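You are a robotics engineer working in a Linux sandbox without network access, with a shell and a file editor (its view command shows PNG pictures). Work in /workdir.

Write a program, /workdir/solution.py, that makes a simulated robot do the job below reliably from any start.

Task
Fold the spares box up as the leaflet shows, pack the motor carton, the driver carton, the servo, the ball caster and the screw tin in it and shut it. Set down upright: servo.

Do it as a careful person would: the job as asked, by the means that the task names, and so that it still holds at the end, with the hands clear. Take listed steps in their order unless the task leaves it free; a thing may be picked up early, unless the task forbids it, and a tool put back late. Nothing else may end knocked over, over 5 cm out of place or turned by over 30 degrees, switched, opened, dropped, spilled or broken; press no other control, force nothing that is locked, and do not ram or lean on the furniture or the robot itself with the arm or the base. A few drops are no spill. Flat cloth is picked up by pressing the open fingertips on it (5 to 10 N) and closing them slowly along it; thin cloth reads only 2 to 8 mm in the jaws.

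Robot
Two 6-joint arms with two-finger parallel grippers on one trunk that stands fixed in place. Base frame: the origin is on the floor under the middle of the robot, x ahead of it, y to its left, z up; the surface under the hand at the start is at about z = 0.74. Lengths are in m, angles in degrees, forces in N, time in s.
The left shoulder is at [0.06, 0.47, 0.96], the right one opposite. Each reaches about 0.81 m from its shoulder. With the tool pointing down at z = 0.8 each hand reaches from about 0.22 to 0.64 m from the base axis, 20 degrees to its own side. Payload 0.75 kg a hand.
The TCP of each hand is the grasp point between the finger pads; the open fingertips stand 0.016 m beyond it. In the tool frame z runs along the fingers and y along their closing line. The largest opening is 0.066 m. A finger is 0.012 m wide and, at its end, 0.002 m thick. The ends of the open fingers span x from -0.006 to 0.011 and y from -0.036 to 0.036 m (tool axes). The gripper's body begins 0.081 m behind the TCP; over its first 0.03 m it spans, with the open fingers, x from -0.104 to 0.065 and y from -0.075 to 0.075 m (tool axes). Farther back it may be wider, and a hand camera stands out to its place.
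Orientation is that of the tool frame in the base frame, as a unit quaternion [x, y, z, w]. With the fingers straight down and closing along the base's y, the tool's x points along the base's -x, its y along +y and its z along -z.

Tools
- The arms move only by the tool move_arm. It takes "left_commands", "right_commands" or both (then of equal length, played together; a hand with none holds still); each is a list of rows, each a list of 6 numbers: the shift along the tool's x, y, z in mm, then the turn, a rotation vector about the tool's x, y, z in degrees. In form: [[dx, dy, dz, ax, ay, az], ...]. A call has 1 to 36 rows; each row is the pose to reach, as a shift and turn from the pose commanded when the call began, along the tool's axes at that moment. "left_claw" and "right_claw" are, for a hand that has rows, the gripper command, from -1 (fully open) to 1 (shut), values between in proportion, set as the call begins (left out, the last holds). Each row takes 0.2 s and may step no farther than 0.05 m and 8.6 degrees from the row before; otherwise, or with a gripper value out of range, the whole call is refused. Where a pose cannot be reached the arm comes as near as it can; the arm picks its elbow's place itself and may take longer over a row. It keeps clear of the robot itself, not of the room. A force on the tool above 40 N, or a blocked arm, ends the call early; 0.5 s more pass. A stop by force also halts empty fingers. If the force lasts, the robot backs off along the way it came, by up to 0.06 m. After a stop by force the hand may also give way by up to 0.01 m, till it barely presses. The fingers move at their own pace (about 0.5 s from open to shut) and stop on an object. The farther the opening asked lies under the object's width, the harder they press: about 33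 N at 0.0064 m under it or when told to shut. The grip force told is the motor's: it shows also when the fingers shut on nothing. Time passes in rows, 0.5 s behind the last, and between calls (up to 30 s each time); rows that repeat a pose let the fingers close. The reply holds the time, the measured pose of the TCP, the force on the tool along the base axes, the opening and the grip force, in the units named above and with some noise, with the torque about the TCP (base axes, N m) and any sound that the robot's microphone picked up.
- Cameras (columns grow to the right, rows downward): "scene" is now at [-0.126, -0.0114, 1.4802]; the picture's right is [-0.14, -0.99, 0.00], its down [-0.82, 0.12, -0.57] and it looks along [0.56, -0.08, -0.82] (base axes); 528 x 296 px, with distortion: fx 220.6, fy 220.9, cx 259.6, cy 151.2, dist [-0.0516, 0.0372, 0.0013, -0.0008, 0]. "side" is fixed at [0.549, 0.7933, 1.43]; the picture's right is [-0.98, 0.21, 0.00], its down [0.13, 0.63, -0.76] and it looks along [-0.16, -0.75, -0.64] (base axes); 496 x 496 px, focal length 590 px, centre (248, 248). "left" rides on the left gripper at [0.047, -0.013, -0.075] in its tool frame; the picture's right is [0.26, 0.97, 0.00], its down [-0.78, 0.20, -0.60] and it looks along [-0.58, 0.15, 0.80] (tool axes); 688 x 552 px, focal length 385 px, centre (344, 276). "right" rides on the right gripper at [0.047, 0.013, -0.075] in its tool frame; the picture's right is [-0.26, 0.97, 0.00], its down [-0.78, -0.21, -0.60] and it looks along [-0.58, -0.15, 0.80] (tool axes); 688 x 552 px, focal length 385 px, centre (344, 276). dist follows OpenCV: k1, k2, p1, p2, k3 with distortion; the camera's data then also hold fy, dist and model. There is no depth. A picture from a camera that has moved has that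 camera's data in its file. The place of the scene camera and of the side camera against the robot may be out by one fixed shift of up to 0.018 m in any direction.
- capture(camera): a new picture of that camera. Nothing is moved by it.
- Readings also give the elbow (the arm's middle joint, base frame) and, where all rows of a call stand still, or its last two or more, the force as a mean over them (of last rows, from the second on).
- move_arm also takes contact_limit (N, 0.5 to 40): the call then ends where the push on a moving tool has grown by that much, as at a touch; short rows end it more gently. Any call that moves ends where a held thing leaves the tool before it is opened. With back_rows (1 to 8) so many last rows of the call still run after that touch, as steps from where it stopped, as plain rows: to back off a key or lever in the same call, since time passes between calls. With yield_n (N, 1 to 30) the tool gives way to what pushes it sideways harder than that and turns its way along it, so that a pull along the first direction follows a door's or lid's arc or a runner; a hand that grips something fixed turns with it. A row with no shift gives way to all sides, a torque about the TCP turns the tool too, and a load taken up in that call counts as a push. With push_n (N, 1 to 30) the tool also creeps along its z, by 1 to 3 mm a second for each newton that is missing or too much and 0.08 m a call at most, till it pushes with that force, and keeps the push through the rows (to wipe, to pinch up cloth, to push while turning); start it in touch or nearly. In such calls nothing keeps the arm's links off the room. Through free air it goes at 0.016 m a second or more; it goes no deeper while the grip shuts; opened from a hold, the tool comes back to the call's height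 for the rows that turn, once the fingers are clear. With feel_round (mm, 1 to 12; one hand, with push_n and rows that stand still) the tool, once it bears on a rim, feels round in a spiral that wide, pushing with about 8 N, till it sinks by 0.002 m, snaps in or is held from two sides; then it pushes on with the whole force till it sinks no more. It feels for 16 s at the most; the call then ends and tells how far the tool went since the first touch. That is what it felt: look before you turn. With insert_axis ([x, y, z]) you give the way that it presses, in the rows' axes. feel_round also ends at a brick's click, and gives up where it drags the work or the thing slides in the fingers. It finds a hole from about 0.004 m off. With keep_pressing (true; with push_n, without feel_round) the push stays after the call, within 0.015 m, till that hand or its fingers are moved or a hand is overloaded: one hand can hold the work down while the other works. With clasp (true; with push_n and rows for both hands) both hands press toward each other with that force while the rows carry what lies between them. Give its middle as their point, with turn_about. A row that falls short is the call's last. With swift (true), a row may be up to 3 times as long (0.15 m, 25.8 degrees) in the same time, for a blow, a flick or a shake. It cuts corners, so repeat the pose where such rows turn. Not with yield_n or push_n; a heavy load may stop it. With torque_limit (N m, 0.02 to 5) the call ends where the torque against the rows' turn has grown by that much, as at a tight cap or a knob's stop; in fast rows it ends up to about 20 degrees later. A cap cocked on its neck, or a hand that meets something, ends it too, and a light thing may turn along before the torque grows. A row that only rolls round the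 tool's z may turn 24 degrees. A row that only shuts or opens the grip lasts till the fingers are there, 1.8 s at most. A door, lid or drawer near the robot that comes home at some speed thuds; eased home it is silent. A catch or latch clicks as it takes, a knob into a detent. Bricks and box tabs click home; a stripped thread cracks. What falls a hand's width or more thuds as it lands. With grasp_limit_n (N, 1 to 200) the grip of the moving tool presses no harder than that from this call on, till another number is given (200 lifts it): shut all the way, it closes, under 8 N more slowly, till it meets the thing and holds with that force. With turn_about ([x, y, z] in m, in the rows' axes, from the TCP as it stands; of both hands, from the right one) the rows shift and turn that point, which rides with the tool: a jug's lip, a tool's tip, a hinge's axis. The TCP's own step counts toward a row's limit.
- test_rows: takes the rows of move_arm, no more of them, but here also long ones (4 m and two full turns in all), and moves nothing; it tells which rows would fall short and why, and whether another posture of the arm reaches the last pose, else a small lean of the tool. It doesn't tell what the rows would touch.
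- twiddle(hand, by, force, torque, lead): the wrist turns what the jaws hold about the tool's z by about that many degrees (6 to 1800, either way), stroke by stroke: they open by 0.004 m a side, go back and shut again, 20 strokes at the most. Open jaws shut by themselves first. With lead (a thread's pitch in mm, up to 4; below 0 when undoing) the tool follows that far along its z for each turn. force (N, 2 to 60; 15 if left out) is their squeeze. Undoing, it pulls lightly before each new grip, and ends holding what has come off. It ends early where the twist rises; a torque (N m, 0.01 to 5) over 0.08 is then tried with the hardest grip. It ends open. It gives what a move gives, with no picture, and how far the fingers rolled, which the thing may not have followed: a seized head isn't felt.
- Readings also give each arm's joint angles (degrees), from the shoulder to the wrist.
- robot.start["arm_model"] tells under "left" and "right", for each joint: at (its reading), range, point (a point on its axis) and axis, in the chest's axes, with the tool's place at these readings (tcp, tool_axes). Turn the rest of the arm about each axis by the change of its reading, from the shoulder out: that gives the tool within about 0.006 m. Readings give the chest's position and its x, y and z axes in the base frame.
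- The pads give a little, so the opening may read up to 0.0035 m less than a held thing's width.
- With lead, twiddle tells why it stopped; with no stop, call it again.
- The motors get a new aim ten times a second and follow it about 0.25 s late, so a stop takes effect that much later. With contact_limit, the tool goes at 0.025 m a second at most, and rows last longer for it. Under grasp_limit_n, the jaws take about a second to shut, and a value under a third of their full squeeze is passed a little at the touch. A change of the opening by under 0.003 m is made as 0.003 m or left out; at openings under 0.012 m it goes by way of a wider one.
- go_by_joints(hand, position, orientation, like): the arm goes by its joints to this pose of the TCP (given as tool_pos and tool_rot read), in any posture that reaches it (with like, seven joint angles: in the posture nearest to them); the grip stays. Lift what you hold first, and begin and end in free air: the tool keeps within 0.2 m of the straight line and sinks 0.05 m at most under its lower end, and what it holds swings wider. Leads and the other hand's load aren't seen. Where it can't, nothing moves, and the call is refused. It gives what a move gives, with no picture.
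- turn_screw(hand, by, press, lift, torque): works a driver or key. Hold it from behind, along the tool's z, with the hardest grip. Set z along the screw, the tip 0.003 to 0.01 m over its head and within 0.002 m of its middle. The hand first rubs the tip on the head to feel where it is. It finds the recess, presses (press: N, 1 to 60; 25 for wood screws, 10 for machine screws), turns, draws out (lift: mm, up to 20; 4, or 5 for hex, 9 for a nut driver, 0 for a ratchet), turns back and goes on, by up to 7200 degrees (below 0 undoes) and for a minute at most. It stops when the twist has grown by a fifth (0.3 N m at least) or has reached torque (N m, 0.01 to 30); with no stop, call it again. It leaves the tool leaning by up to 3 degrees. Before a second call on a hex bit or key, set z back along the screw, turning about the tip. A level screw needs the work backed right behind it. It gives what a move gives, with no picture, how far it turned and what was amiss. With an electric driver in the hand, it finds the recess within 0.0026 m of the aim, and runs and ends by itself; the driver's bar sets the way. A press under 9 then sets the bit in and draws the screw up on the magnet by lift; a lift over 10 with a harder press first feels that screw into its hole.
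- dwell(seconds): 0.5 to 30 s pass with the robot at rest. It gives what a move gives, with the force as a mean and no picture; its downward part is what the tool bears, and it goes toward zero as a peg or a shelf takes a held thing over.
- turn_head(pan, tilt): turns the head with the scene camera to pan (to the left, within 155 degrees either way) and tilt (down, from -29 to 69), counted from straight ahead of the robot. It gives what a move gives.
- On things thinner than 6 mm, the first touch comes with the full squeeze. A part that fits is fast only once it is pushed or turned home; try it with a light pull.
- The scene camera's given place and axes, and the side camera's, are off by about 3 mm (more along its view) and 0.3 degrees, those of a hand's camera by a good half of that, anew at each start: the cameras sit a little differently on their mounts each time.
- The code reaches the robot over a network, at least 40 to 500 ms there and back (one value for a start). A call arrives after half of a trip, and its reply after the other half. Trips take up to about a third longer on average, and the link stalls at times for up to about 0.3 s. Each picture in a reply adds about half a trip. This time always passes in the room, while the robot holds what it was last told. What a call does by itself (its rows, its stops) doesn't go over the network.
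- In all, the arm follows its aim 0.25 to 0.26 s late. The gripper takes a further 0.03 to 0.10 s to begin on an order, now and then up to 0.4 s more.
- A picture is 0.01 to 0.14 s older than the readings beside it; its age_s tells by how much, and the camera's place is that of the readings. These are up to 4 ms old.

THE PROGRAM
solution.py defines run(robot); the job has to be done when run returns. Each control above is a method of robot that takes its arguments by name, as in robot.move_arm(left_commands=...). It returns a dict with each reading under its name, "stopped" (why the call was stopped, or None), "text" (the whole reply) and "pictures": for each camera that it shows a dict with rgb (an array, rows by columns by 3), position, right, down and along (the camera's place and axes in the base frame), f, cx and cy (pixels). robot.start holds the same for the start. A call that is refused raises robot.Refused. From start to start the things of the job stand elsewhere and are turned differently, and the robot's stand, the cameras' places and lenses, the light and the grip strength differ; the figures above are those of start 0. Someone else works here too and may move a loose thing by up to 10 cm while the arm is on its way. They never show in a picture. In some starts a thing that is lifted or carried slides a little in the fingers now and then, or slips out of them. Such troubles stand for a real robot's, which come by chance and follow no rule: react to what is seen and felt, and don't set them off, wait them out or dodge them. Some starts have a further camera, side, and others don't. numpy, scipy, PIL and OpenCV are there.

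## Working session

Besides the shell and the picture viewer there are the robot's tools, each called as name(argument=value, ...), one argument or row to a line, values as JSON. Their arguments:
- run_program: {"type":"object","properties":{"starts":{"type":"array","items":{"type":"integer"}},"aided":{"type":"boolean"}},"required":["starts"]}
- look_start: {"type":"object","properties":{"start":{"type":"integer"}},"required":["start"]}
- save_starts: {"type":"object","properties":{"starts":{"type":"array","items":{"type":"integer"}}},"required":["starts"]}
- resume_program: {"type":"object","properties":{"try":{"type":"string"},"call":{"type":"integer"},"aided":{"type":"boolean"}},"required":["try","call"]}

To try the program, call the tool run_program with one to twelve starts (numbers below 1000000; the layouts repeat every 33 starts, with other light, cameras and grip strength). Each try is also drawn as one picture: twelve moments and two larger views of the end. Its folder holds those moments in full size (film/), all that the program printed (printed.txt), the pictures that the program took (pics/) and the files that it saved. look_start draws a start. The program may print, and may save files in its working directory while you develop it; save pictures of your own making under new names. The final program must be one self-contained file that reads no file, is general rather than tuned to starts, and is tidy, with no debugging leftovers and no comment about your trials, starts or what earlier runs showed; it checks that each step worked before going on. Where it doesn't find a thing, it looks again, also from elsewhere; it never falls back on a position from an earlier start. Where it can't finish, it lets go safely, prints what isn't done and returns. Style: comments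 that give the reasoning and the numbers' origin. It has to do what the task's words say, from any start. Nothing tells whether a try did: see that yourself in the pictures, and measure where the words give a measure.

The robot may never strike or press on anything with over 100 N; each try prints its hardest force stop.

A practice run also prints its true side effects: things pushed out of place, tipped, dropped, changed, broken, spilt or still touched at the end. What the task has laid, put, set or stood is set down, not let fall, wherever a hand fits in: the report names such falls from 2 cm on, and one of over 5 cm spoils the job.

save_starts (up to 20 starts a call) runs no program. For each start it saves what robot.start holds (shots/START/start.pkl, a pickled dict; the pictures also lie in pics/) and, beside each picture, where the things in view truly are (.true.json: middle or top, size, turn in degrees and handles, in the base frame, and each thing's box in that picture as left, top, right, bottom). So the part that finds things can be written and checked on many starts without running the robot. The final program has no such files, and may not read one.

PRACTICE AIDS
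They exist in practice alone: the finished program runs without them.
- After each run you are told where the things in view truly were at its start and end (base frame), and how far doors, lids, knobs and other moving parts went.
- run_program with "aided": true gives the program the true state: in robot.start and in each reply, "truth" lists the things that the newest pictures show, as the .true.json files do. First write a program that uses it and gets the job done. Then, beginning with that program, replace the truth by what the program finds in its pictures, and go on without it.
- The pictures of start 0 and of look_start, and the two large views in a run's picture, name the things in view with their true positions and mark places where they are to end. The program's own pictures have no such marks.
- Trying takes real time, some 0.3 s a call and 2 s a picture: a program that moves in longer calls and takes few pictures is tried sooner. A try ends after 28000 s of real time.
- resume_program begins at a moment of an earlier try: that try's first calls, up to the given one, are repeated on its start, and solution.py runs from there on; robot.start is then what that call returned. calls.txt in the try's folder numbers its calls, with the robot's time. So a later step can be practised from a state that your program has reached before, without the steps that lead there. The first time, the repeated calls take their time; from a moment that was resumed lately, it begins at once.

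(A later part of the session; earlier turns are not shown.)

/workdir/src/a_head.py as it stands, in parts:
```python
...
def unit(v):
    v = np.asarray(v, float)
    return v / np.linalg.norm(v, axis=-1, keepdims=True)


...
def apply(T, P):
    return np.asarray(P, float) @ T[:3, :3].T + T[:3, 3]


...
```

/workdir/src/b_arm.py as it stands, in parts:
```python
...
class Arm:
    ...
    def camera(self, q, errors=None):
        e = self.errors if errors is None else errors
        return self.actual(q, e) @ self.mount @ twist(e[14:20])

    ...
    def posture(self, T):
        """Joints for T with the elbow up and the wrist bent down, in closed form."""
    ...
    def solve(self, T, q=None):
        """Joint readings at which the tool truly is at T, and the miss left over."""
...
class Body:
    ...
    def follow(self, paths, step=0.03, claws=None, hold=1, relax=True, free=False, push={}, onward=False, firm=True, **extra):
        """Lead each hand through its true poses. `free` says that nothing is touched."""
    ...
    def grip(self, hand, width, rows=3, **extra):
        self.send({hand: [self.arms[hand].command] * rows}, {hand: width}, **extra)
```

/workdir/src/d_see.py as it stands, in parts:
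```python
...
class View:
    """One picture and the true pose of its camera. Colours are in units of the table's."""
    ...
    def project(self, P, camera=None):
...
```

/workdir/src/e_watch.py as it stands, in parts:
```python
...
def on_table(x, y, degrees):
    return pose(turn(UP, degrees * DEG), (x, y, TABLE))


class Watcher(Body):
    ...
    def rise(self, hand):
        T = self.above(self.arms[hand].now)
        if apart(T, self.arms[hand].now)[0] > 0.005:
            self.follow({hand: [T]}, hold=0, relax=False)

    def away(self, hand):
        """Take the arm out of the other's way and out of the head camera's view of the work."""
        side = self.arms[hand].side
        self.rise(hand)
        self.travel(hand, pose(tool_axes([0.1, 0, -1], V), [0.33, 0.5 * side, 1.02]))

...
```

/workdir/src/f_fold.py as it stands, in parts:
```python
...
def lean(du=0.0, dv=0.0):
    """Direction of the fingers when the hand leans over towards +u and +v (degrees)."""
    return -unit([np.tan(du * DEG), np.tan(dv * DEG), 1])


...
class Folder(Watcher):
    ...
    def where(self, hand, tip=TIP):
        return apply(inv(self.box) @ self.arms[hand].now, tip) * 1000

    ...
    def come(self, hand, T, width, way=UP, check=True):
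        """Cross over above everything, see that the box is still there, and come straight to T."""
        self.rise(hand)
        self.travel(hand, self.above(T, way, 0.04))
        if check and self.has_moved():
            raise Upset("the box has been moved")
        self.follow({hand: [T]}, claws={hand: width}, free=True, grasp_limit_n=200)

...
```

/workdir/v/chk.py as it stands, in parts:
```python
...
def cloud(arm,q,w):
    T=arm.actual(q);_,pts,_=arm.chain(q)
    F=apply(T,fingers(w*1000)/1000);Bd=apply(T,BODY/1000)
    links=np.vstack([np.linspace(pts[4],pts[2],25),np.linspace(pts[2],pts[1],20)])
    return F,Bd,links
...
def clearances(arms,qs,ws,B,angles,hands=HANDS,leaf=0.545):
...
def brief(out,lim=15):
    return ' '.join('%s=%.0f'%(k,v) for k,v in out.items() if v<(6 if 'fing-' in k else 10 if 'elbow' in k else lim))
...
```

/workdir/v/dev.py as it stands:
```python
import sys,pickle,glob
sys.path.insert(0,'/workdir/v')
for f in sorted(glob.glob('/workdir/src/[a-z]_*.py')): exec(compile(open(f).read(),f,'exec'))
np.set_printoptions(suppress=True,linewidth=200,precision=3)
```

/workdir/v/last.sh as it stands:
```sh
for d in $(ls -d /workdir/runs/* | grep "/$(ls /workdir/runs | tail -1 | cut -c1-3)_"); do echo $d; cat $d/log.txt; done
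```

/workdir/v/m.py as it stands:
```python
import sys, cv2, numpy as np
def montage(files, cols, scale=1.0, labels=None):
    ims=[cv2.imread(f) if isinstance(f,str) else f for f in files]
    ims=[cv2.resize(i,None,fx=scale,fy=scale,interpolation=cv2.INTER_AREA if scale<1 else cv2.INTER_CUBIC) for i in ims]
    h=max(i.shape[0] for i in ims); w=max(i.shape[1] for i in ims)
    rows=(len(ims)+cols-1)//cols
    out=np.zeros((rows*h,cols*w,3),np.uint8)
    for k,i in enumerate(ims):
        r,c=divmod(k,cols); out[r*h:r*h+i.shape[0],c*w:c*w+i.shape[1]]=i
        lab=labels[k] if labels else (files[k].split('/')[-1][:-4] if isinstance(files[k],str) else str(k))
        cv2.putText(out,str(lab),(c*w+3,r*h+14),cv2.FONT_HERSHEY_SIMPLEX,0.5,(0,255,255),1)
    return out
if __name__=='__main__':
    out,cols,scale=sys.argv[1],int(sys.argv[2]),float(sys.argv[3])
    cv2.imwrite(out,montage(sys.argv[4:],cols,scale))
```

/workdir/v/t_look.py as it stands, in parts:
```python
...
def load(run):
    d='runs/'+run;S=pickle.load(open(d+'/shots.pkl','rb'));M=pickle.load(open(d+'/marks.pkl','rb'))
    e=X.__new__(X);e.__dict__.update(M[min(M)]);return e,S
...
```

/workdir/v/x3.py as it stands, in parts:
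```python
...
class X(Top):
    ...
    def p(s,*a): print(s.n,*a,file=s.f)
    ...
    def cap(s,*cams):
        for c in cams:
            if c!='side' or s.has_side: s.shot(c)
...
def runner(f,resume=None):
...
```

resume_program(
  try="051_start20",
  call=383,
  aided=true,
)

```text
start 20: the program ran to its end; ended at 885 s after 22 calls; force stops 0; side effects: none; picture: runs/053_start20/film.png
truly, at the start (base frame, m): spares box middle [0.472, 0.04, 0.741], turned -3.0 degrees; motor carton middle [0.562, -0.17, 0.755], turned -73.0 degrees; spares box inside top [0.472, 0.042, 0.743], turned -3.0 degrees; driver carton middle [0.668, -0.192, 0.749], turned 0.0 degrees; servo middle [0.438, -0.186, 0.755], turned -21.0 degrees; ball caster middle [0.37, -0.187, 0.751], turned -179.0 degrees; screw tin middle [0.3, -0.182, 0.75], turned -163.0 degrees; red lead middle [0.455, -0.282, 0.743]; orange lead middle [0.455, -0.327, 0.743]; red plug middle [0.331, -0.28, 0.746], turned -90.0 degrees; orange plug middle [0.331, -0.325, 0.746], turned -90.0 degrees; yellow lead middle [0.455, -0.372, 0.743]; yellow plug middle [0.331, -0.37, 0.746], turned -90.0 degrees; green lead middle [0.455, -0.417, 0.743]; green plug middle [0.331, -0.415, 0.746], turned -90.0 degrees; red plug middle [0.579, -0.28, 0.746], turned -90.0 degrees
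truly, at the end (base frame, m): spares box middle [0.393, 0.084, 0.741], turned 1.0 degrees; motor carton middle [0.562, -0.17, 0.755], turned -73.0 degrees; spares box inside top [0.393, 0.086, 0.743], turned 1.0 degrees; driver carton middle [0.668, -0.192, 0.749], turned 0.0 degrees; servo middle [0.438, -0.186, 0.755], turned -21.0 degrees; ball caster middle [0.37, -0.187, 0.751], turned -179.0 degrees; screw tin middle [0.3, -0.182, 0.75], turned -163.0 degrees; spares box left side middle [0.3, 0.083, 0.764], turned to 88.3 degrees (shut 90.0, open 0.0); spares box left back ear middle [0.325, 0.159, 0.765], turned to 84.4 degrees (shut 90.0, open 0.0); spares box wall top middle [0.393, 0.01, 0.788], turned to 70.5 degrees (shut 90.0, open 0.0); spares box back wall middle [0.392, 0.183, 0.742], turned to 0.0 degrees (shut 90.0, open 0.0); spares box inner wall middle [0.393, 0.015, 0.767], turned to 106.4 degrees (shut 90.0, open 0.0); spares box front wall middle [0.393, 0.007, 0.764], turned to 89.5 degrees (shut 90.0, open 0.0); spares box right back ear middle [0.459, 0.162, 0.765], turned to 80.1 degrees (shut 90.0, open 0.0); spares box left lid wing middle [0.286, 0.279, 0.742], turned to 0.7 degrees (shut 90.0, open 0.0); spares box right side middle [0.485, 0.085, 0.764], turned to 88.3 degrees (shut 90.0, open 0.0)
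truly, parts that move: spares box lid turns from 90 (shut) to 0 (open) degrees: -0 at the start, -0.3 to -0 on the way, -0 at the end; spares box lid flap turns from 90 (shut) to 0 (open) degrees: 0.2 at the start, 0.2 to 0.2 on the way, 0.2 at the end; spares box left lid wing turns from 90 (shut) to 0 (open) degrees: 0.7 at the start, 0.7 to 0.7 on the way, 0.7 at the end; spares box left back ear turns from 90 (shut) to 0 (open) degrees: 84.4 at the start, 84.4 to 84.4 on the way, 84.4 at the end; spares box back wall turns from 90 (shut) to 0 (open) degrees: 0 at the start, -1.1 to 0 on the way, 0 at the end; spares box right lid wing turns from 90 (shut) to 0 (open) degrees: 0.2 at the start, 0.2 to 0.2 on the way, 0.2 at the end; spares box right back ear turns from 90 (shut) to 0 (open) degrees: 80.1 at the start, 80.1 to 80.1 on the way, 80.1 at the end; spares box left side turns from 90 (shut) to 0 (open) degrees: 88.3 at the start, 88.3 to 88.3 on the way, 88.3 at the end
```

```bash
cd /workdir && sh v/last.sh | cut -c1-300; ls runs/053_start20/pics/*.png
```

```text
/workdir/runs/053_start20
384 0.19 30 0
387 seen (0.394 0.082 1) tip[-91, 31, 109] F[2, -2, 6] w65.9 rim=70
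387 ['stopped', 'text', 'clock', 'chest position', 'chest axes', 'head pan, tilt', 'truth', 'pictures']
391 press 5 (0.394 0.081 1 t3) tip[-1, -72, 51] F[-5, 8, 16] w0.0 back=-1 inner=107
393 press 10 (0.394 0.081 1 t1) tip[-1, -71, 51] F[-14, 17, 17] w0.0 
395 press 15 (0.394 0.081 1 t1) tip[0, -71, 50] F[11, -16, 28] w0.0 rim=71
397 press 20 (0.394 0.081 1 t2) tip[0, -72, 50] F[6, -10, 31] w0.0 inner=106
399 press 25 (0.394 0.081 1) tip[0, -70, 50] F[-10, 12, 28] w0.0 back=-0
401 up (0.393 0.084 1) tip[0, -68, 63] F[-2, 3, -7] w0.0 
402 0.19 30 0
405 seen (0.393 0.084 1) tip[-93, 34, 95] F[8, -11, -5] w65.8 
405 END t21
runs/053_start20/pics/435_scene.png
runs/053_start20/pics/439_left.png
runs/053_start20/pics/443_left.png
runs/053_start20/pics/445_left.png
runs/053_start20/pics/447_left.png
runs/053_start20/pics/449_left.png
runs/053_start20/pics/451_left.png
runs/053_start20/pics/453_left.png
runs/053_start20/pics/457_left.png
```

```bash
cd /workdir && python3 v/m.py pics/t.png 2 1.0 runs/053_start20/pics/439_left.png runs/053_start20/pics/457_left.png
```

```text
(no output)
```

View /workdir/pics/t.png

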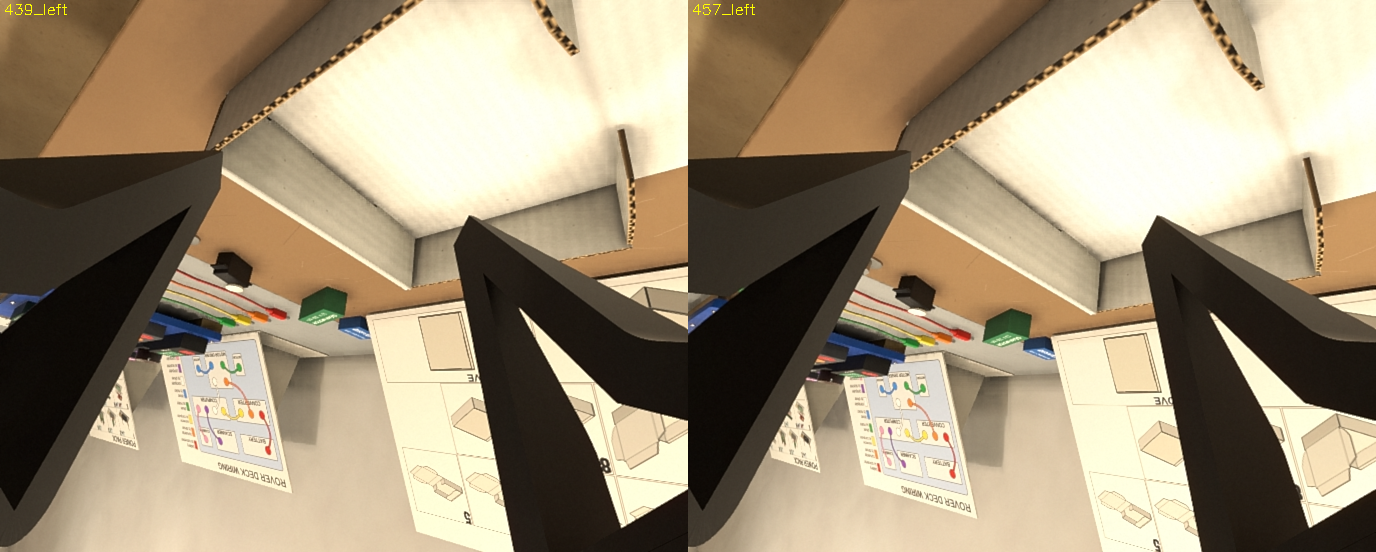

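```bash
cd /workdir && cat > v/t_slot.py <<'EOF'
from dev import *
S=pickle.load(open('/workdir/runs/051_start20/shots.pkl','rb'))
M=pickle.load(open('/workdir/runs/051_start20/marks.pkl','rb'))[78]
ims=[]
cands=[s for s in S if s['n']<78 and s['cam']!='scene']
def sc(s):
    c=M['arms'][s['cam']].camera(s['q'][s['cam']]);p=apply(M['box'],[0,-.07,0.003]);d=c[:3,3]-p
    v=View(s['pic'],c);px=v.project(p[None])[0]
    return np.linalg.norm(d)/max(unit(d)[2],.1)+(10 if not(80<px[0]<600 and 40<px[1]<330) else 0)
cands.sort(key=sc)
u,v=np.meshgrid(np.arange(-100,100,.15),np.arange(-84,-58,.15))
for s in cands[:3]:
    vw=View(s['pic'],M['arms'][s['cam']].camera(s['q'][s['cam']]))
    fit([vw],M['box'],FLAT,(1e-6,1e-6),{})
    P=apply(M['box'],np.stack([u,v,0*u+3],-1)/1000)
    im=cv2.remap(s['pic']['rgb'],vw.project(P).astype(np.float32),None,cv2.INTER_CUBIC)[...,::-1].copy()
    g=im[...,1].astype(float)
    for a,b in ((-62,-40),(40,62)):
        prof=g[:,(u[0]>a)&(u[0]<b)].mean(1);d=np.clip(np.median(prof)-prof,0,None);d[d<0.15*d.max()]=0
        print(s['n'],'slot v',(d@v[:,0]/d.sum()).round(2),'width',(d.sum()*.15/np.median(prof)).round(2),'fwhm',((d>d.max()/2).sum()*.15).round(2))
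    for y in (-76.5,-69.5): im[int((y+84)/.15),::6]=(0,0,255)
    ims.append(im)
z=cv2.imread('/workdir/runs/053_start20/pics/439_left.png')[100:260,240:440]
z=cv2.resize(z,None,fx=3,fy=3,interpolation=cv2.INTER_CUBIC);pad=np.zeros((z.shape[0],ims[0].shape[1],3),np.uint8);pad[:,:z.shape[1]]=z
cv2.imwrite('/workdir/pics/t.png',np.vstack(ims+[pad]))
EOF
python3 v/t_slot.py
```

```text
43 slot v -70.52 width 2.72 fwhm 4.35
43 slot v -70.59 width 2.78 fwhm 4.2
72 slot v -69.24 width 2.7 fwhm 4.2
72 slot v -69.35 width 2.66 fwhm 4.2
60 slot v -69.68 width 2.79 fwhm 4.35
60 slot v -69.9 width 2.67 fwhm 4.35
```

View /workdir/pics/t.png

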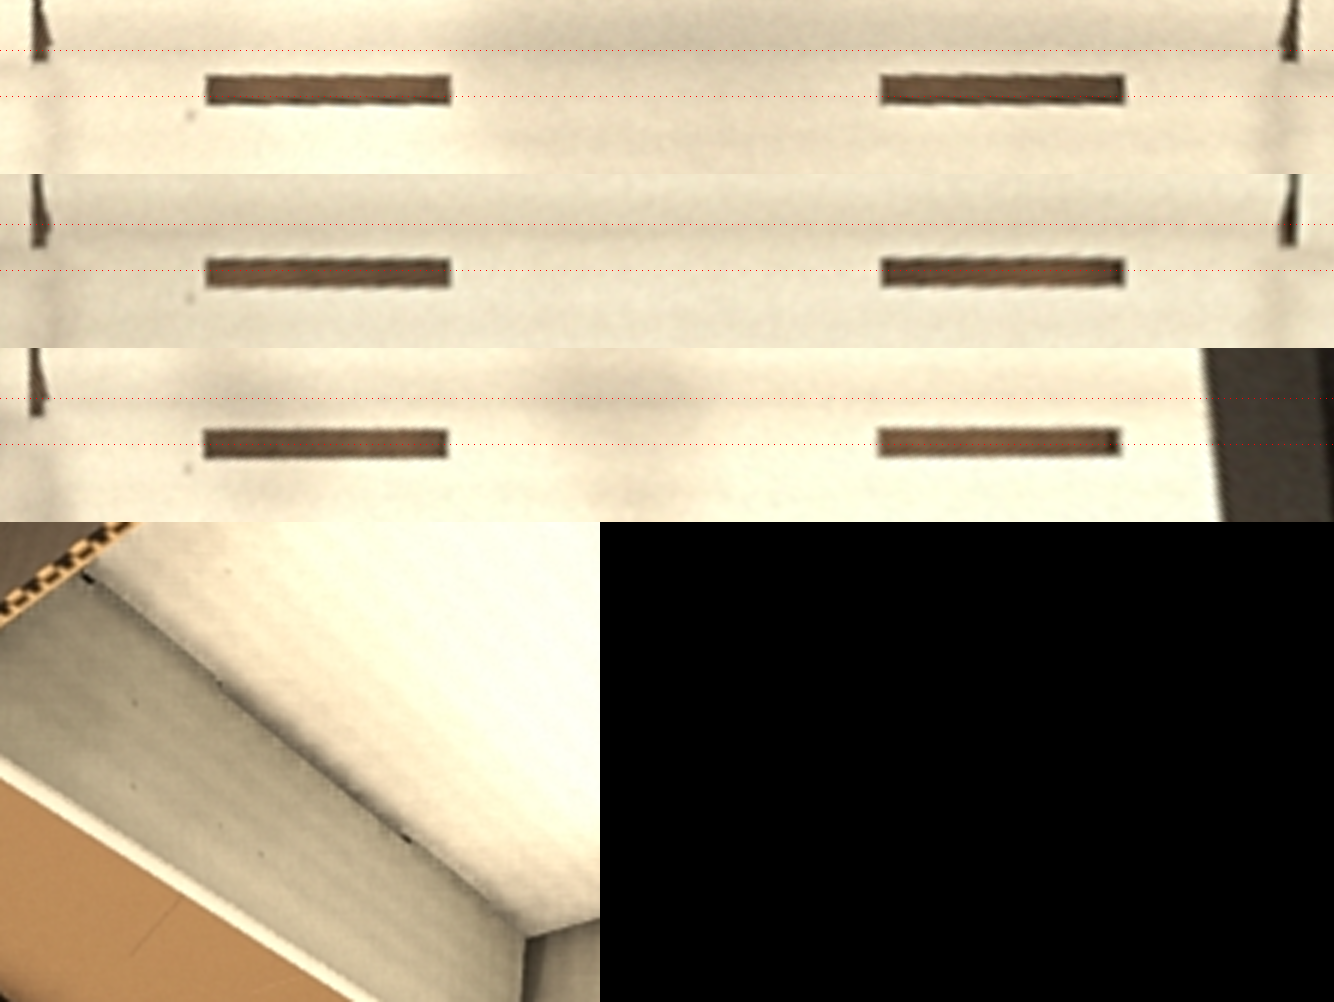

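```bash
cd /workdir && cat > solution.py <<'EOF'
import sys; sys.path.insert(0,'/workdir/v')
from x3 import *
def ang(e,tag,h):
    e.cap(h);e.p(tag,'f%.1f r%.1f i%.1f'%tuple(e.tang[k] for k in ('front','rim','inner')),'w%.1f'%(1000*e.arms[h].width),e.where(h).round(),e.reply.get(h+'_grip_force'))
def job(e):
    e.verbose=1;h='right'
    e.away('left')
    for u,z in ((0,9),):
        e.come(h,e.at([u,-73,z],-Z,V),0.03,check=False)
        e.grip(h,0,rows=5);ang(e,'full',h)
        for f in (24,18,14,10,7,5,3):
            e.grip(h,0,rows=6,grasp_limit_n=f);ang(e,'lim%d'%f,h)
        e.grip(h,0.026,grasp_limit_n=200);ang(e,'open',h)
        e.rise(h)
        e.come(h,e.at([u,-70,62],-Z,V),0,check=False)
        for f in (8,14,20):
            e.follow({h:[e.at([u,-70,49],-Z,V)]},push={h:-UP*f},step=0.004,hold=3);ang(e,'press%d'%f,h)
        e.rise(h);ang(e,'up',h)
run=runner(job,resume=('051_start20',383))
EOF
```

```text
(no output)
```

resume_program(
  try="051_start20",
  call=383,
  aided=true,
)

```text
start 20: the program ran to its end; ended at 898 s after 32 calls; force stops 0; side effects: none; picture: runs/054_start20/film.png
truly, at the start (base frame, m): spares box middle [0.472, 0.04, 0.741], turned -3.0 degrees; motor carton middle [0.562, -0.17, 0.755], turned -73.0 degrees; spares box inside top [0.472, 0.042, 0.743], turned -3.0 degrees; driver carton middle [0.668, -0.192, 0.749], turned 0.0 degrees; servo middle [0.438, -0.186, 0.755], turned -21.0 degrees; ball caster middle [0.37, -0.187, 0.751], turned -179.0 degrees; screw tin middle [0.3, -0.182, 0.75], turned -163.0 degrees; red lead middle [0.455, -0.282, 0.743]; orange lead middle [0.455, -0.327, 0.743]; red plug middle [0.331, -0.28, 0.746], turned -90.0 degrees; orange plug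 middle [0.331, -0.325, 0.746], turned -90.0 degrees; yellow lead middle [0.455, -0.372, 0.743]; yellow plug middle [0.331, -0.37, 0.746], turned -90.0 degrees; green lead middle [0.455, -0.417, 0.743]; green plug middle [0.331, -0.415, 0.746], turned -90.0 degrees; red plug middle [0.579, -0.28, 0.746], turned -90.0 degrees
truly, at the end (base frame, m): spares box middle [0.394, 0.081, 0.742], turned 1.0 degrees; motor carton middle [0.562, -0.17, 0.755], turned -73.0 degrees; spares box inside top [0.394, 0.083, 0.743], turned 1.0 degrees; driver carton middle [0.668, -0.192, 0.749], turned 0.0 degrees; servo middle [0.438, -0.186, 0.755], turned -21.0 degrees; ball caster middle [0.37, -0.187, 0.751], turned -179.0 degrees; screw tin middle [0.3, -0.182, 0.75], turned -163.0 degrees; spares box wall top middle [0.395, 0.007, 0.788], turned to 70.2 degrees (shut 90.0, open 0.0); spares box inner wall middle [0.395, 0.011, 0.767], turned to 107.4 degrees (shut 90.0, open 0.0); spares box front wall middle [0.395, 0.004, 0.764], turned to 89.6 degrees (shut 90.0, open 0.0); spares box right side middle [0.486, 0.082, 0.764], turned to 88.3 degrees (shut 90.0, open 0.0); spares box left side middle [0.302, 0.079, 0.764], turned to 88.3 degrees (shut 90.0, open 0.0); spares box left back ear middle [0.326, 0.156, 0.765], turned to 84.2 degrees (shut 90.0, open 0.0); spares box right back ear middle [0.46, 0.16, 0.765], turned to 80.1 degrees (shut 90.0, open 0.0); spares box back wall middle [0.392, 0.18, 0.742], turned to -0.0 degrees (shut 90.0, open 0.0); spares box lid middle [0.391, 0.274, 0.742], turned to 0.0 degrees (shut 90.0, open 0.0)
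truly, parts that move: spares box lid turns from 90 (shut) to 0 (open) degrees: -0 at the start, -0.2 to -0 on the way, 0 at the end; spares box lid flap turns from 90 (shut) to 0 (open) degrees: 0.2 at the start, 0.2 to 0.2 on the way, 0.2 at the end; spares box left lid wing turns from 90 (shut) to 0 (open) degrees: 0.7 at the start, 0.7 to 0.7 on the way, 0.7 at the end; spares box left back ear turns from 90 (shut) to 0 (open) degrees: 84.4 at the start, 84.2 to 84.4 on the way, 84.2 at the end; spares box back wall turns from 90 (shut) to 0 (open) degrees: 0 at the start, -0.4 to 0 on the way, -0 at the end; spares box right lid wing turns from 90 (shut) to 0 (open) degrees: 0.2 at the start, 0.2 to 0.2 on the way, 0.2 at the end; spares box right back ear turns from 90 (shut) to 0 (open) degrees: 80.1 at the start, 80.1 to 80.1 on the way, 80.1 at the end; spares box wall top turns from 90 (shut) to 0 (open) degrees: 69.9 at the start, 69.9 to 72.4 on the way, 70.2 at the end
```

```bash
cd /workdir && sh v/last.sh | cut -c1-300
```

```text
/workdir/runs/054_start20
388 full f89.9 r71.8 i108.5 w8.2 [ -0. -75.   7.] 27.4
390 lim24 f89.9 r71.8 i108.5 w8.2 [ -0. -75.   7.] 28.3
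392 lim18 f89.9 r71.8 i108.4 w8.5 [ -0. -75.   7.] 17.0
394 lim14 f89.9 r71.8 i108.4 w8.6 [ -0. -74.   7.] 15.0
396 lim10 f89.9 r72.0 i108.1 w8.6 [ -0. -74.   7.] 11.3
398 lim7 f89.9 r72.1 i108.1 w8.8 [ -0. -74.   7.] 8.7
400 lim5 f89.9 r72.1 i108.1 w9.0 [ -0. -74.   9.] 6.2
402 lim3 f89.9 r72.4 i107.7 w9.1 [  0. -74.   8.] 3.7
404 open f89.7 r70.0 i108.2 w26.1 [ -0. -74.   9.] 0.0
409 press8 f89.8 r70.1 i108.0 w0.0 [ -2. -73.  48.] 20.9
411 press14 f89.7 r70.2 i107.7 w0.0 [ -2. -73.  48.] 21.3
413 press20 f89.7 r70.3 i107.5 w0.0 [ -2. -73.  48.] 21.4
415 up f89.6 r70.2 i107.4 w0.0 [ -2. -74.  57.] 21.4
415 END t34
```

```bash
cd /workdir && cat > v/t_pose.py <<'EOF'
from chk import *
st=pickle.load(open('/workdir/shots/20/start.pkl','rb'))
class R: start=st
e=Job(R);TRAY={**FLAT,'front':90,'rim':72,'inner':108,**{('side',s):88 for s in (-1,1)},**{('ear',s,k):(90 if k<0 else 84) for s in (-1,1) for k in (-1,1)}}
def test(tag,place,angles,**hw):
    e.box=on_table(*place);qs={};ws={};ok=''
    for h,(f,w) in hw.items():
        T=f();a=e.arms[h];qs[h],m=a.solve(T,a.posture(T));ws[h]=w
        if m>0.001: ok+=' MISS-'+h
    o=clearances(e.arms,qs,ws,e.box,angles,hands=list(hw))
    print(tag,ok,'hands=%.0f'%o.get('hands',999),brief(o,20))
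if __name__=='__main__':
  for ur,dur in ((-20,0),(20,0),(45,0),(60,0),(45,10)):
    for ul,du,dv,cl in ((-65,0,0,-V),(-65,-10,20,U),(-65,0,30,U),(-65,-15,10,-V),(-65,0,20,U)):
        test((ur,dur,ul,du,dv,cl[:2]),FRONT_PLACE,TRAY,right=(lambda:e.at([ur,-73,12],lean(dur,0),V),0.009),left=(lambda:e.at([ul,-70,50],lean(du,dv),cl),0))
EOF
python3 v/t_pose.py | sed 's/[rl]:fing-[a-zA-Z]*=[0-9]* *//g'
```

```text
(-20, 0, -65, 0, 0, array([-0., -1.]))  hands=-28 r:limdeg=11 hands=-28
(-20, 0, -65, -10, 20, array([1., 0.]))  hands=-18 r:limdeg=11 hands=-18
(-20, 0, -65, 0, 30, array([1., 0.]))  hands=-26 r:limdeg=11 hands=-26
(-20, 0, -65, -15, 10, array([-0., -1.]))  hands=1 r:limdeg=11 hands=1
(-20, 0, -65, 0, 20, array([1., 0.]))  hands=-31 r:limdeg=11 hands=-31
(20, 0, -65, 0, 0, array([-0., -1.]))  hands=1 r:limdeg=3 hands=1
(20, 0, -65, -10, 20, array([1., 0.]))  hands=2 r:limdeg=3 hands=2
(20, 0, -65, 0, 30, array([1., 0.]))  hands=-0 r:limdeg=3 hands=-0
(20, 0, -65, -15, 10, array([-0., -1.]))  hands=21 r:limdeg=3 
(20, 0, -65, 0, 20, array([1., 0.]))  hands=-16 r:limdeg=3 hands=-16
(45, 0, -65, 0, 0, array([-0., -1.]))  MISS-right hands=11 r:limdeg=0 r:elbowdeg=0 hands=11
(45, 0, -65, -10, 20, array([1., 0.]))  MISS-right hands=28 r:limdeg=0 r:elbowdeg=0 
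(45, 0, -65, 0, 30, array([1., 0.]))  MISS-right hands=18 r:limdeg=0 r:elbowdeg=0 hands=18
(45, 0, -65, -15, 10, array([-0., -1.]))  MISS-right hands=57 r:limdeg=0 r:elbowdeg=0 
(45, 0, -65, 0, 20, array([1., 0.]))  MISS-right hands=10 r:limdeg=0 r:elbowdeg=0 hands=10
(60, 0, -65, 0, 0, array([-0., -1.]))  MISS-right hands=29 r:limdeg=0 r:elbowdeg=0 
(60, 0, -65, -10, 20, array([1., 0.]))  MISS-right hands=40 r:limdeg=0 r:elbowdeg=0 
(60, 0, -65, 0, 30, array([1., 0.]))  MISS-right hands=36 r:limdeg=0 r:elbowdeg=0 
(60, 0, -65, -15, 10, array([-0., -1.]))  MISS-right hands=61 r:limdeg=0 r:elbowdeg=0 
(60, 0, -65, 0, 20, array([1., 0.]))  MISS-right hands=32 r:limdeg=0 r:elbowdeg=0 
(45, 10, -65, 0, 0, array([-0., -1.]))  MISS-right hands=29 r:limdeg=0 r:elbowdeg=4 
(45, 10, -65, -10, 20, array([1., 0.]))  MISS-right hands=32 r:limdeg=0 r:elbowdeg=4 
(45, 10, -65, 0, 30, array([1., 0.]))  MISS-right hands=23 r:limdeg=0 r:elbowdeg=4 
(45, 10, -65, -15, 10, array([-0., -1.]))  MISS-right hands=52 r:limdeg=0 r:elbowdeg=4 
(45, 10, -65, 0, 20, array([1., 0.]))  MISS-right hands=18 r:limdeg=0 r:elbowdeg=4 hands=18
```

```bash
cd /workdir && cat > v/t_p2.py <<'EOF'
from t_pose import *
res=[]
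for place in ((0.39,0.08,0),(0.38,0.06,0)):
  e.box=on_table(*place)
  def cl(h,T,w):
    a=e.arms[h];q,m=a.solve(T,a.posture(T))
    if m>0.001: return None
    o=clearances(e.arms,{h:q},{h:w},e.box,TRAY,hands=[h]);k=h[0]+':'
    if o[k+'limdeg']<8 or o[k+'wristdeg']<20 or min(v for n,v in o.items() if 'body' in n or 'plat' in n or 'leaf' in n)<15: return None
    return q,cloud(a,q,w)
  for clamp,press in (('right','left'),('left','right')):
    sg=1 if press=='left' else -1
    A=[((u,du,c),cl(clamp,e.at([u,-73,14],lean(du,0),c*V),0.009)) for u in (-60,-40,-20,0,20) for du in (-25,-12,0,15) for c in (1,-1)]
    B=[((u,du,dv,n),cl(press,e.at([u,-70,50],lean(du,dv*sg),c),0)) for u in (-75,75) for du in (-20,0,20) for dv in (15,30) for n,c in (('U',U),('-U',-U),('V',V),('-V',-V))]
    for ka,a in A:
      for kb,b in B:
        if a and b:
            l,r=a[1],b[1];tl,tr=cKDTree(np.vstack(l[:2])[::3]),cKDTree(np.vstack(r[:2])[::3])
            d=1000*min(tl.query(np.vstack(r[:2])[::3])[0].min(),tl.query(r[2])[0].min()-.035,tr.query(l[2])[0].min()-.035,cKDTree(l[2]).query(r[2])[0].min()-.07)
            res.append((round(d),place,clamp,ka,kb))
res.sort(key=lambda r:-(min(r[0],45)-0.5*abs(r[4][1])-0.4*r[4][2]-0.1*abs(r[3][1])))
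for c in ('right','left'):
  for r in [r for r in res if r[2]==c][:7]: print(r)
EOF
cd v && python3 t_p2.py
```

```text
(35, (0.39, 0.08, 0), 'right', (-20, -25, -1), (75, 0, 15, 'V'))
(37, (0.39, 0.08, 0), 'right', (-20, -25, -1), (75, 0, 30, 'V'))
(29, (0.39, 0.08, 0), 'right', (-40, -12, -1), (75, 0, 15, 'V'))
(29, (0.38, 0.06, 0), 'right', (-40, -12, -1), (75, 0, 15, 'V'))
(27, (0.39, 0.08, 0), 'right', (-60, 0, -1), (75, 0, 15, 'V'))
(27, (0.38, 0.06, 0), 'right', (-60, 0, -1), (75, 0, 15, 'V'))
(31, (0.39, 0.08, 0), 'right', (-40, -12, -1), (75, 0, 30, 'V'))
(29, (0.38, 0.06, 0), 'left', (-40, -12, -1), (75, 0, 15, 'V'))
(35, (0.39, 0.08, 0), 'left', (-20, -25, -1), (75, 0, 30, 'V'))
(43, (0.38, 0.06, 0), 'left', (-40, -12, -1), (75, 20, 30, '-V'))
(25, (0.38, 0.06, 0), 'left', (-60, 0, -1), (75, 0, 15, 'V'))
(38, (0.38, 0.06, 0), 'left', (-60, 0, -1), (75, 20, 30, 'U'))
(29, (0.39, 0.08, 0), 'left', (-40, -12, -1), (75, 0, 30, 'V'))
(29, (0.38, 0.06, 0), 'left', (-40, -12, -1), (75, 0, 30, 'V'))
```

```bash
cd /workdir && cat > solution.py <<'EOF'
import sys; sys.path.insert(0,'/workdir/v')
from x3 import *
def ang(e,tag,h):
    e.cap(h);e.p(tag,'f%.1f r%.1f i%.1f'%tuple(e.tang[k] for k in ('front','rim','inner')),'w%.1f'%(1000*e.arms[h].width),e.where(h).round(),e.arms[h].force.round(),e.reply.get(h+'_grip_force'))
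def job(e):
    e.verbose=1;h='right';u=-20
    e.away('left')
    for f in (3,5,8):
        e.come(h,e.at([u,-73,24],-Z,V),0.03,check=False)
        e.grip(h,0,rows=4)
        e.grip(h,0,rows=3,grasp_limit_n=f);ang(e,'lim%d'%f,h)
        for z,p in ((20,8),(14,14),(8,18)):
            e.follow({h:[e.at([u,-73,z],-Z,V)]},push={h:-UP*p},step=0.003,hold=2,onward=True);ang(e,'slide%d'%p,h)
        e.follow({h:[e.arms[h].now]},claws={h:0.026},grasp_limit_n=200,hold=3);ang(e,'open',h)
        if e.tang['rim']>73: break
    e.rise(h)
    e.come(h,e.at([u,-70,62],-Z,V),0,check=False)
    for f in (8,14,20):
        e.follow({h:[e.at([u,-70,49],-Z,V)]},push={h:-UP*f},step=0.004,hold=3);ang(e,'press%d'%f,h)
    e.rise(h);ang(e,'up',h)
run=runner(job,resume=('051_start20',383))
EOF
```

```text
(no output)
```

resume_program(
  try="051_start20",
  call=383,
  aided=true,
)

```text
start 20: the program ran to its end; ended at 888 s after 25 calls; force stops 0; side effects: none; picture: runs/055_start20/film.png
truly, at the start (base frame, m): spares box middle [0.472, 0.04, 0.741], turned -3.0 degrees; motor carton middle [0.562, -0.17, 0.755], turned -73.0 degrees; spares box inside top [0.472, 0.042, 0.743], turned -3.0 degrees; driver carton middle [0.668, -0.192, 0.749], turned 0.0 degrees; servo middle [0.438, -0.186, 0.755], turned -21.0 degrees; ball caster middle [0.37, -0.187, 0.751], turned -179.0 degrees; screw tin middle [0.3, -0.182, 0.75], turned -163.0 degrees; red lead middle [0.455, -0.282, 0.743]; orange lead middle [0.455, -0.327, 0.743]; red plug middle [0.331, -0.28, 0.746], turned -90.0 degrees; orange plug middle [0.331, -0.325, 0.746], turned -90.0 degrees; yellow lead middle [0.455, -0.372, 0.743]; yellow plug middle [0.331, -0.37, 0.746], turned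 -90.0 degrees; green lead middle [0.455, -0.417, 0.743]; green plug middle [0.331, -0.415, 0.746], turned -90.0 degrees; red plug middle [0.579, -0.28, 0.746], turned -90.0 degrees
truly, at the end (base frame, m): spares box middle [0.393, 0.08, 0.742], turned 1.0 degrees; motor carton middle [0.562, -0.17, 0.755], turned -73.0 degrees; spares box inside top [0.393, 0.081, 0.743], turned 1.0 degrees; driver carton middle [0.668, -0.192, 0.749], turned 0.0 degrees; servo middle [0.438, -0.186, 0.755], turned -21.0 degrees; ball caster middle [0.37, -0.187, 0.751], turned -179.0 degrees; screw tin middle [0.3, -0.182, 0.75], turned -163.0 degrees; spares box wall top middle [0.395, 0.006, 0.787], turned to 89.9 degrees (shut 90.0, open 0.0); spares box inner wall middle [0.394, 0.01, 0.764], turned to 89.2 degrees (shut 90.0, open 0.0); spares box front wall middle [0.395, 0.003, 0.764], turned to 89.3 degrees (shut 90.0, open 0.0); spares box left side middle [0.302, 0.078, 0.764], turned to 89.2 degrees (shut 90.0, open 0.0); spares box right side middle [0.485, 0.081, 0.764], turned to 89.2 degrees (shut 90.0, open 0.0); spares box left back ear middle [0.326, 0.154, 0.764], turned to 84.0 degrees (shut 90.0, open 0.0); spares box right back ear middle [0.459, 0.158, 0.764], turned to 80.1 degrees (shut 90.0, open 0.0); spares box back wall middle [0.392, 0.179, 0.742], turned to -0.0 degrees (shut 90.0, open 0.0); spares box lid middle [0.391, 0.273, 0.741], turned to 0.0 degrees (shut 90.0, open 0.0)
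truly, parts that move: spares box lid turns from 90 (shut) to 0 (open) degrees: -0 at the start, -0.1 to -0 on the way, 0 at the end; spares box lid flap turns from 90 (shut) to 0 (open) degrees: 0.2 at the start, 0.2 to 0.2 on the way, 0.2 at the end; spares box left lid wing turns from 90 (shut) to 0 (open) degrees: 0.7 at the start, 0.7 to 0.7 on the way, 0.7 at the end; spares box left back ear turns from 90 (shut) to 0 (open) degrees: 84.4 at the start, 84 to 84.4 on the way, 84 at the end; spares box back wall turns from 90 (shut) to 0 (open) degrees: 0 at the start, -0.4 to 0.1 on the way, -0 at the end; spares box right lid wing turns from 90 (shut) to 0 (open) degrees: 0.2 at the start, 0.2 to 0.2 on the way, 0.2 at the end; spares box right back ear turns from 90 (shut) to 0 (open) degrees: 80.1 at the start, 80.1 to 80.1 on the way, 80.1 at the end; spares box wall top turns from 90 (shut) to 0 (open) degrees: 69.9 at the start, 69.9 to 89.9 on the way, 89.9 at the end
```

```bash
cd /workdir && sh v/last.sh | cut -c1-300
```

```text
/workdir/runs/055_start20
389 lim3 f89.9 r71.5 i108.6 w9.0 [-20. -73.  23.] [ 7. 11.  1.] 5.3
390 # heard: click, click
391 slide8 f89.5 r81.6 i98.9 w9.4 [-21. -76.  11.] [-7. -9.  7.] 3.0
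393 slide14 f89.5 r82.1 i98.3 w9.3 [-22. -79.   2.] [ 8. 11. 15.] 3.3
395 slide18 f89.5 r82.1 i98.2 w9.1 [-22. -79.   2.] [ -8. -10.  22.] 2.6
397 open f89.4 r81.6 i97.4 w25.8 [-20. -80.   2.] [10. 13.  3.] 0.0
402 press8 f90.6 r85.2 i93.8 w0.0 [-23. -72.  47.] [ 5. 10. 18.] 20.3
404 press14 f90.6 r89.3 i89.8 w0.0 [-22. -72.  46.] [ 2.  6. 21.] 20.5
406 press20 f90.6 r89.8 i89.3 w0.0 [-22. -71.  46.] [-15. -19.  22.] 20.2
408 up f89.3 r89.9 i89.2 w0.0 [-22. -73.  53.] [ 0. -1. -7.] 20.8
408 END t27
```

```bash
cd /workdir
for n in 20 25 30; do echo == $n; sed -n '/MARK calibrated/,/MARK ears/p' runs/051_start$n/log.txt | grep -v '^[0-9]* \(down\|shut\|clamped\|held\|ear \(clamp\|over\)\|split\)' | cut -c1-150 | sed 's/; the commanded pose.*//; s/F\[[^]]*\]//'; done
```

```text
== 20
78 MARK calibrated t86
89 look err(1.5 -0.4 -0.2)  (0.397 0.154 -4)
100 look err(1.2 -0.3 -0.5)  (0.394 0.158 -3)
111 pinched (0.394 0.158 -4) tip[-113, 90, 21]  w54.1 nBE=48
112 # stopped in row 2 (left hand): the held thing left the tool
118 look err(0.8 -0.0 -0.4) nBE=21/20 (0.397 0.153 -3)
125 ear grip (0.398 0.153 -3) tip[-114, 96, 5]  w38.2 nBE=20
127 tipped (0.396 0.154 -4) tip[-102, 97, 22]  w38.2 nS=54
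135 look err(0.1 -0.1 0.2) nS=28/27 nBE=20/20 (0.398 0.153 -4)
142 ear grip (0.408 0.166 2) tip[-109, 96, 5]  w32.6 nBE=13 nS=30
144 tipped (0.403 0.166 4 t1) tip[-95, 98, 15]  w13.0 back=-2 nBE=6 lid=2 nS=120
145 # stopped in row 1 (left hand): the held thing left the tool
152 look err(-128.2 -134.7 -38.4) nS=80/71 nBE=19/14 (0.398 0.152 -4)
162 over (0.399 0.072 6 t1) tip[-90, -1, 7]  w2.2 back=-7 nBE=5 lid=5 nS=133 nFE=-2 front=2
170 look err(1.7 -0.2 0.2) nS=81/79 nBE=21/13 (0.403 0.072 6)
170 MARK side t231
183 look err(1.8 -0.1 -0.1) nBE=21/13 (0.375 0.170 4)
194 pinched (0.374 0.171 4) tip[117, 91, 22]  w53.3 fBE=48
195 # stopped in row 2 (left hand): the held thing left the tool
201 look err(1.9 -0.3 0.4) fBE=20/20 (0.376 0.167 4)
208 ear grip (0.376 0.167 3) tip[115, 98, 5]  w38.2 fBE=20
210 tipped (0.373 0.164 5) tip[101, 98, 19]  w38.2 fBE=8 fS=52
217 look err(1.1 -0.1 -0.2) fS=26/24 fBE=15/16 (0.368 0.167 4)
222 ear grip (0.363 0.174 1) tip[111, 98, 4]  w34.4 fBE=13 fS=25
224 tipped (0.363 0.174 0) tip[101, 98, 18]  w33.4 back=-1 lid=1 fBE=10 fS=81
225 # stopped in row 10 (left hand): the held thing left the tool
231 look err(1.4 -0.2 -0.4) fS=51/48 fBE=13/14 (0.378 0.175 1)
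239 over (0.377 0.169 4) tip[94, -1, 4]  w2.6 fBE=0 fS=129 fFE=-1
247 look err(1.7 0.1 -0.4) fS=80/78 fBE=8/8 (0.380 0.171 4)
247 MARK side t356
260 look err(2.4 0.2 -0.0) fS=81/78 (0.355 0.180 4)
287 look err(3.3 -0.0 0.5) fS=84/78 fFE=80/80 fBE=80/80 (0.358 0.179 4)
287 MARK ears t437
== 25
76 MARK calibrated t76
87 look err(0.8 0.1 0.0)  (0.393 0.146 -11)
98 look err(1.2 0.9 -0.5)  (0.394 0.153 -7)
109 look err(1.5 0.1 -0.3)  (0.394 0.158 -4)
120 look err(1.4 0.4 -0.7)  (0.394 0.158 -3)
129 pinched (0.395 0.159 -3) tip[-116, 89, 22]  w55.1 nBE=50
130 # stopped in row 2 (left hand): the held thing left the tool
136 look err(1.4 0.3 -0.9) nBE=23/22 (0.395 0.156 -2)
141 ear grip (0.396 0.155 -2) tip[-115, 96, 5]  w38.4 nBE=21
143 tipped (0.396 0.153 -3) tip[-102, 96, 22]  w38.4 nS=54
150 look err(0.7 0.2 -0.2) nS=29/27 nBE=20/21 (0.396 0.154 -3)
156 ear grip (0.399 0.155 -2) tip[-108, 98, 5]  w35.7 nS=27
158 tipped (0.415 0.170 8) tip[-96, 95, 18]  w33.1 nS=82 nBE=22
159 # stopped in row 10 (left hand): the held thing left the tool
165 look err(0.9 -0.4 -0.2) nS=49/47 nBE=17/18 (0.411 0.174 9)
174 over (0.393 0.157 -1) tip[-91, -1, 4]  w2.3 nS=128 nFE=-1 nBE=1
182 look err(2.2 1.3 -0.6) nS=79/78 nBE=11/9 (0.390 0.158 -0)
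182 MARK side t231
194 look err(2.1 0.8 -0.7) nBE=12/9 (0.375 0.169 4)
203 pinched (0.378 0.169 3) tip[118, 91, 21]  w52.1 fBE=45
204 # stopped in row 2 (left hand): the held thing left the tool
210 look err(2.5 0.3 -0.3) nS=80/78 fBE=19/18 (0.378 0.166 3)
216 ear grip (0.380 0.166 3) tip[116, 98, 4]  w38.4 fBE=18
218 tipped (0.375 0.164 4) tip[101, 98, 19]  w38.4 fBE=10 fS=52
226 look err(1.6 0.3 -0.3) nS=80/77 fS=26/24 fBE=14/14 (0.373 0.167 3)
232 ear grip (0.374 0.167 3) tip[111, 97, 4]  w35.7 fBE=14 fS=24
234 tipped (0.372 0.169 3) tip[100, 98, 18]  w35.0 back=-1 fBE=11 fS=78
241 look err(2.8 0.2 -0.4) nS=80/77 fS=42/39 fBE=13/14 (0.365 0.173 1)
249 over (0.383 0.168 5) tip[99, -1, 4]  w2.3 front=1 fBE=1 fS=129
257 look err(2.4 0.5 -0.4) fS=80/78 fBE=8/8 (0.385 0.171 4)
257 MARK side t344
270 look err(3.6 0.4 -0.0) fS=81/78 (0.354 0.181 4)
297 look err(5.0 0.2 0.4) fS=84/78 fFE=79/79 fBE=80/81 (0.358 0.177 4)
297 MARK ears t420
== 30
76 MARK calibrated t83
87 look err(-1.3 -0.8 0.8)  (0.396 0.154 3)
98 pinched (0.393 0.159 2) tip[-115, 91, 22]  w55.8 nBE=50
99 # stopped in row 2 (left hand): the held thing left the tool
105 look err(-1.4 -0.6 -0.1) nBE=22/22 (0.396 0.155 3)
110 ear grip (0.394 0.156 2) tip[-115, 96, 5]  w38.2 nBE=21
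112 tipped (0.393 0.157 2) tip[-102, 96, 22]  w38.2 nS=54
120 look err(-1.3 -0.5 0.9) nS=27/27 nBE=22/21 (0.397 0.155 3)
126 ear grip (0.397 0.159 3) tip[-108, 97, 5]  w35.5 nS=27
128 tipped (0.411 0.181 16) tip[-97, 96, 18]  w32.3 nBE=22 nS=85
129 # stopped in row 8 (left hand): the held thing left the tool
135 look err(-2.4 -0.6 0.4) nS=51/50 nBE=17/18 (0.408 0.178 16)
146 look err(-1.8 -0.8 0.3)  (0.405 0.158 7)
154 over (0.391 0.159 -1) tip[-90, -1, 4]  w2.5 nBE=1 nFE=-1 nS=129 front=1
162 look err(-0.8 0.1 0.4) nS=83/78 nBE=8/9 (0.391 0.158 0)
162 MARK side t224
174 look err(-1.2 -1.0 0.4) nS=82/78 (0.374 0.170 4)
185 pinched (0.372 0.173 4) tip[115, 89, 21]  w55.8 fBE=49
186 # stopped in row 2 (left hand): the held thing left the tool
192 look err(-0.6 -0.6 0.1) fBE=21/21 (0.375 0.166 4)
199 ear grip (0.374 0.168 3) tip[116, 97, 4]  w38.2 fBE=20
201 tipped (0.371 0.167 5) tip[101, 98, 19]  w38.2 fBE=12 fS=52
209 look err(-0.3 -0.5 0.2) fS=26/25 fBE=16/16 (0.366 0.167 5)
216 ear grip (0.364 0.171 4) tip[110, 98, 5]  w35.5 fBE=16 fS=25
218 tipped (0.362 0.173 4) tip[100, 99, 18]  w35.0 fBE=11 fS=78
225 look err(-1.5 -0.7 0.7) fS=43/40 fBE=15/16 (0.355 0.176 1)
234 over (0.379 0.170 5) tip[98, -1, 4]  w2.2 fBE=1 fS=129 fFE=-1
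243 look err(-0.8 -0.2 0.9) fS=80/78 fBE=8/9 (0.384 0.169 5)
243 MARK side t350
255 look err(-1.2 -0.5 0.9)  (0.353 0.180 5)
282 look err(0.5 -1.1 0.6) fS=84/78 fFE=80/79 fBE=80/81 (0.358 0.180 4)
282 MARK ears t431
```

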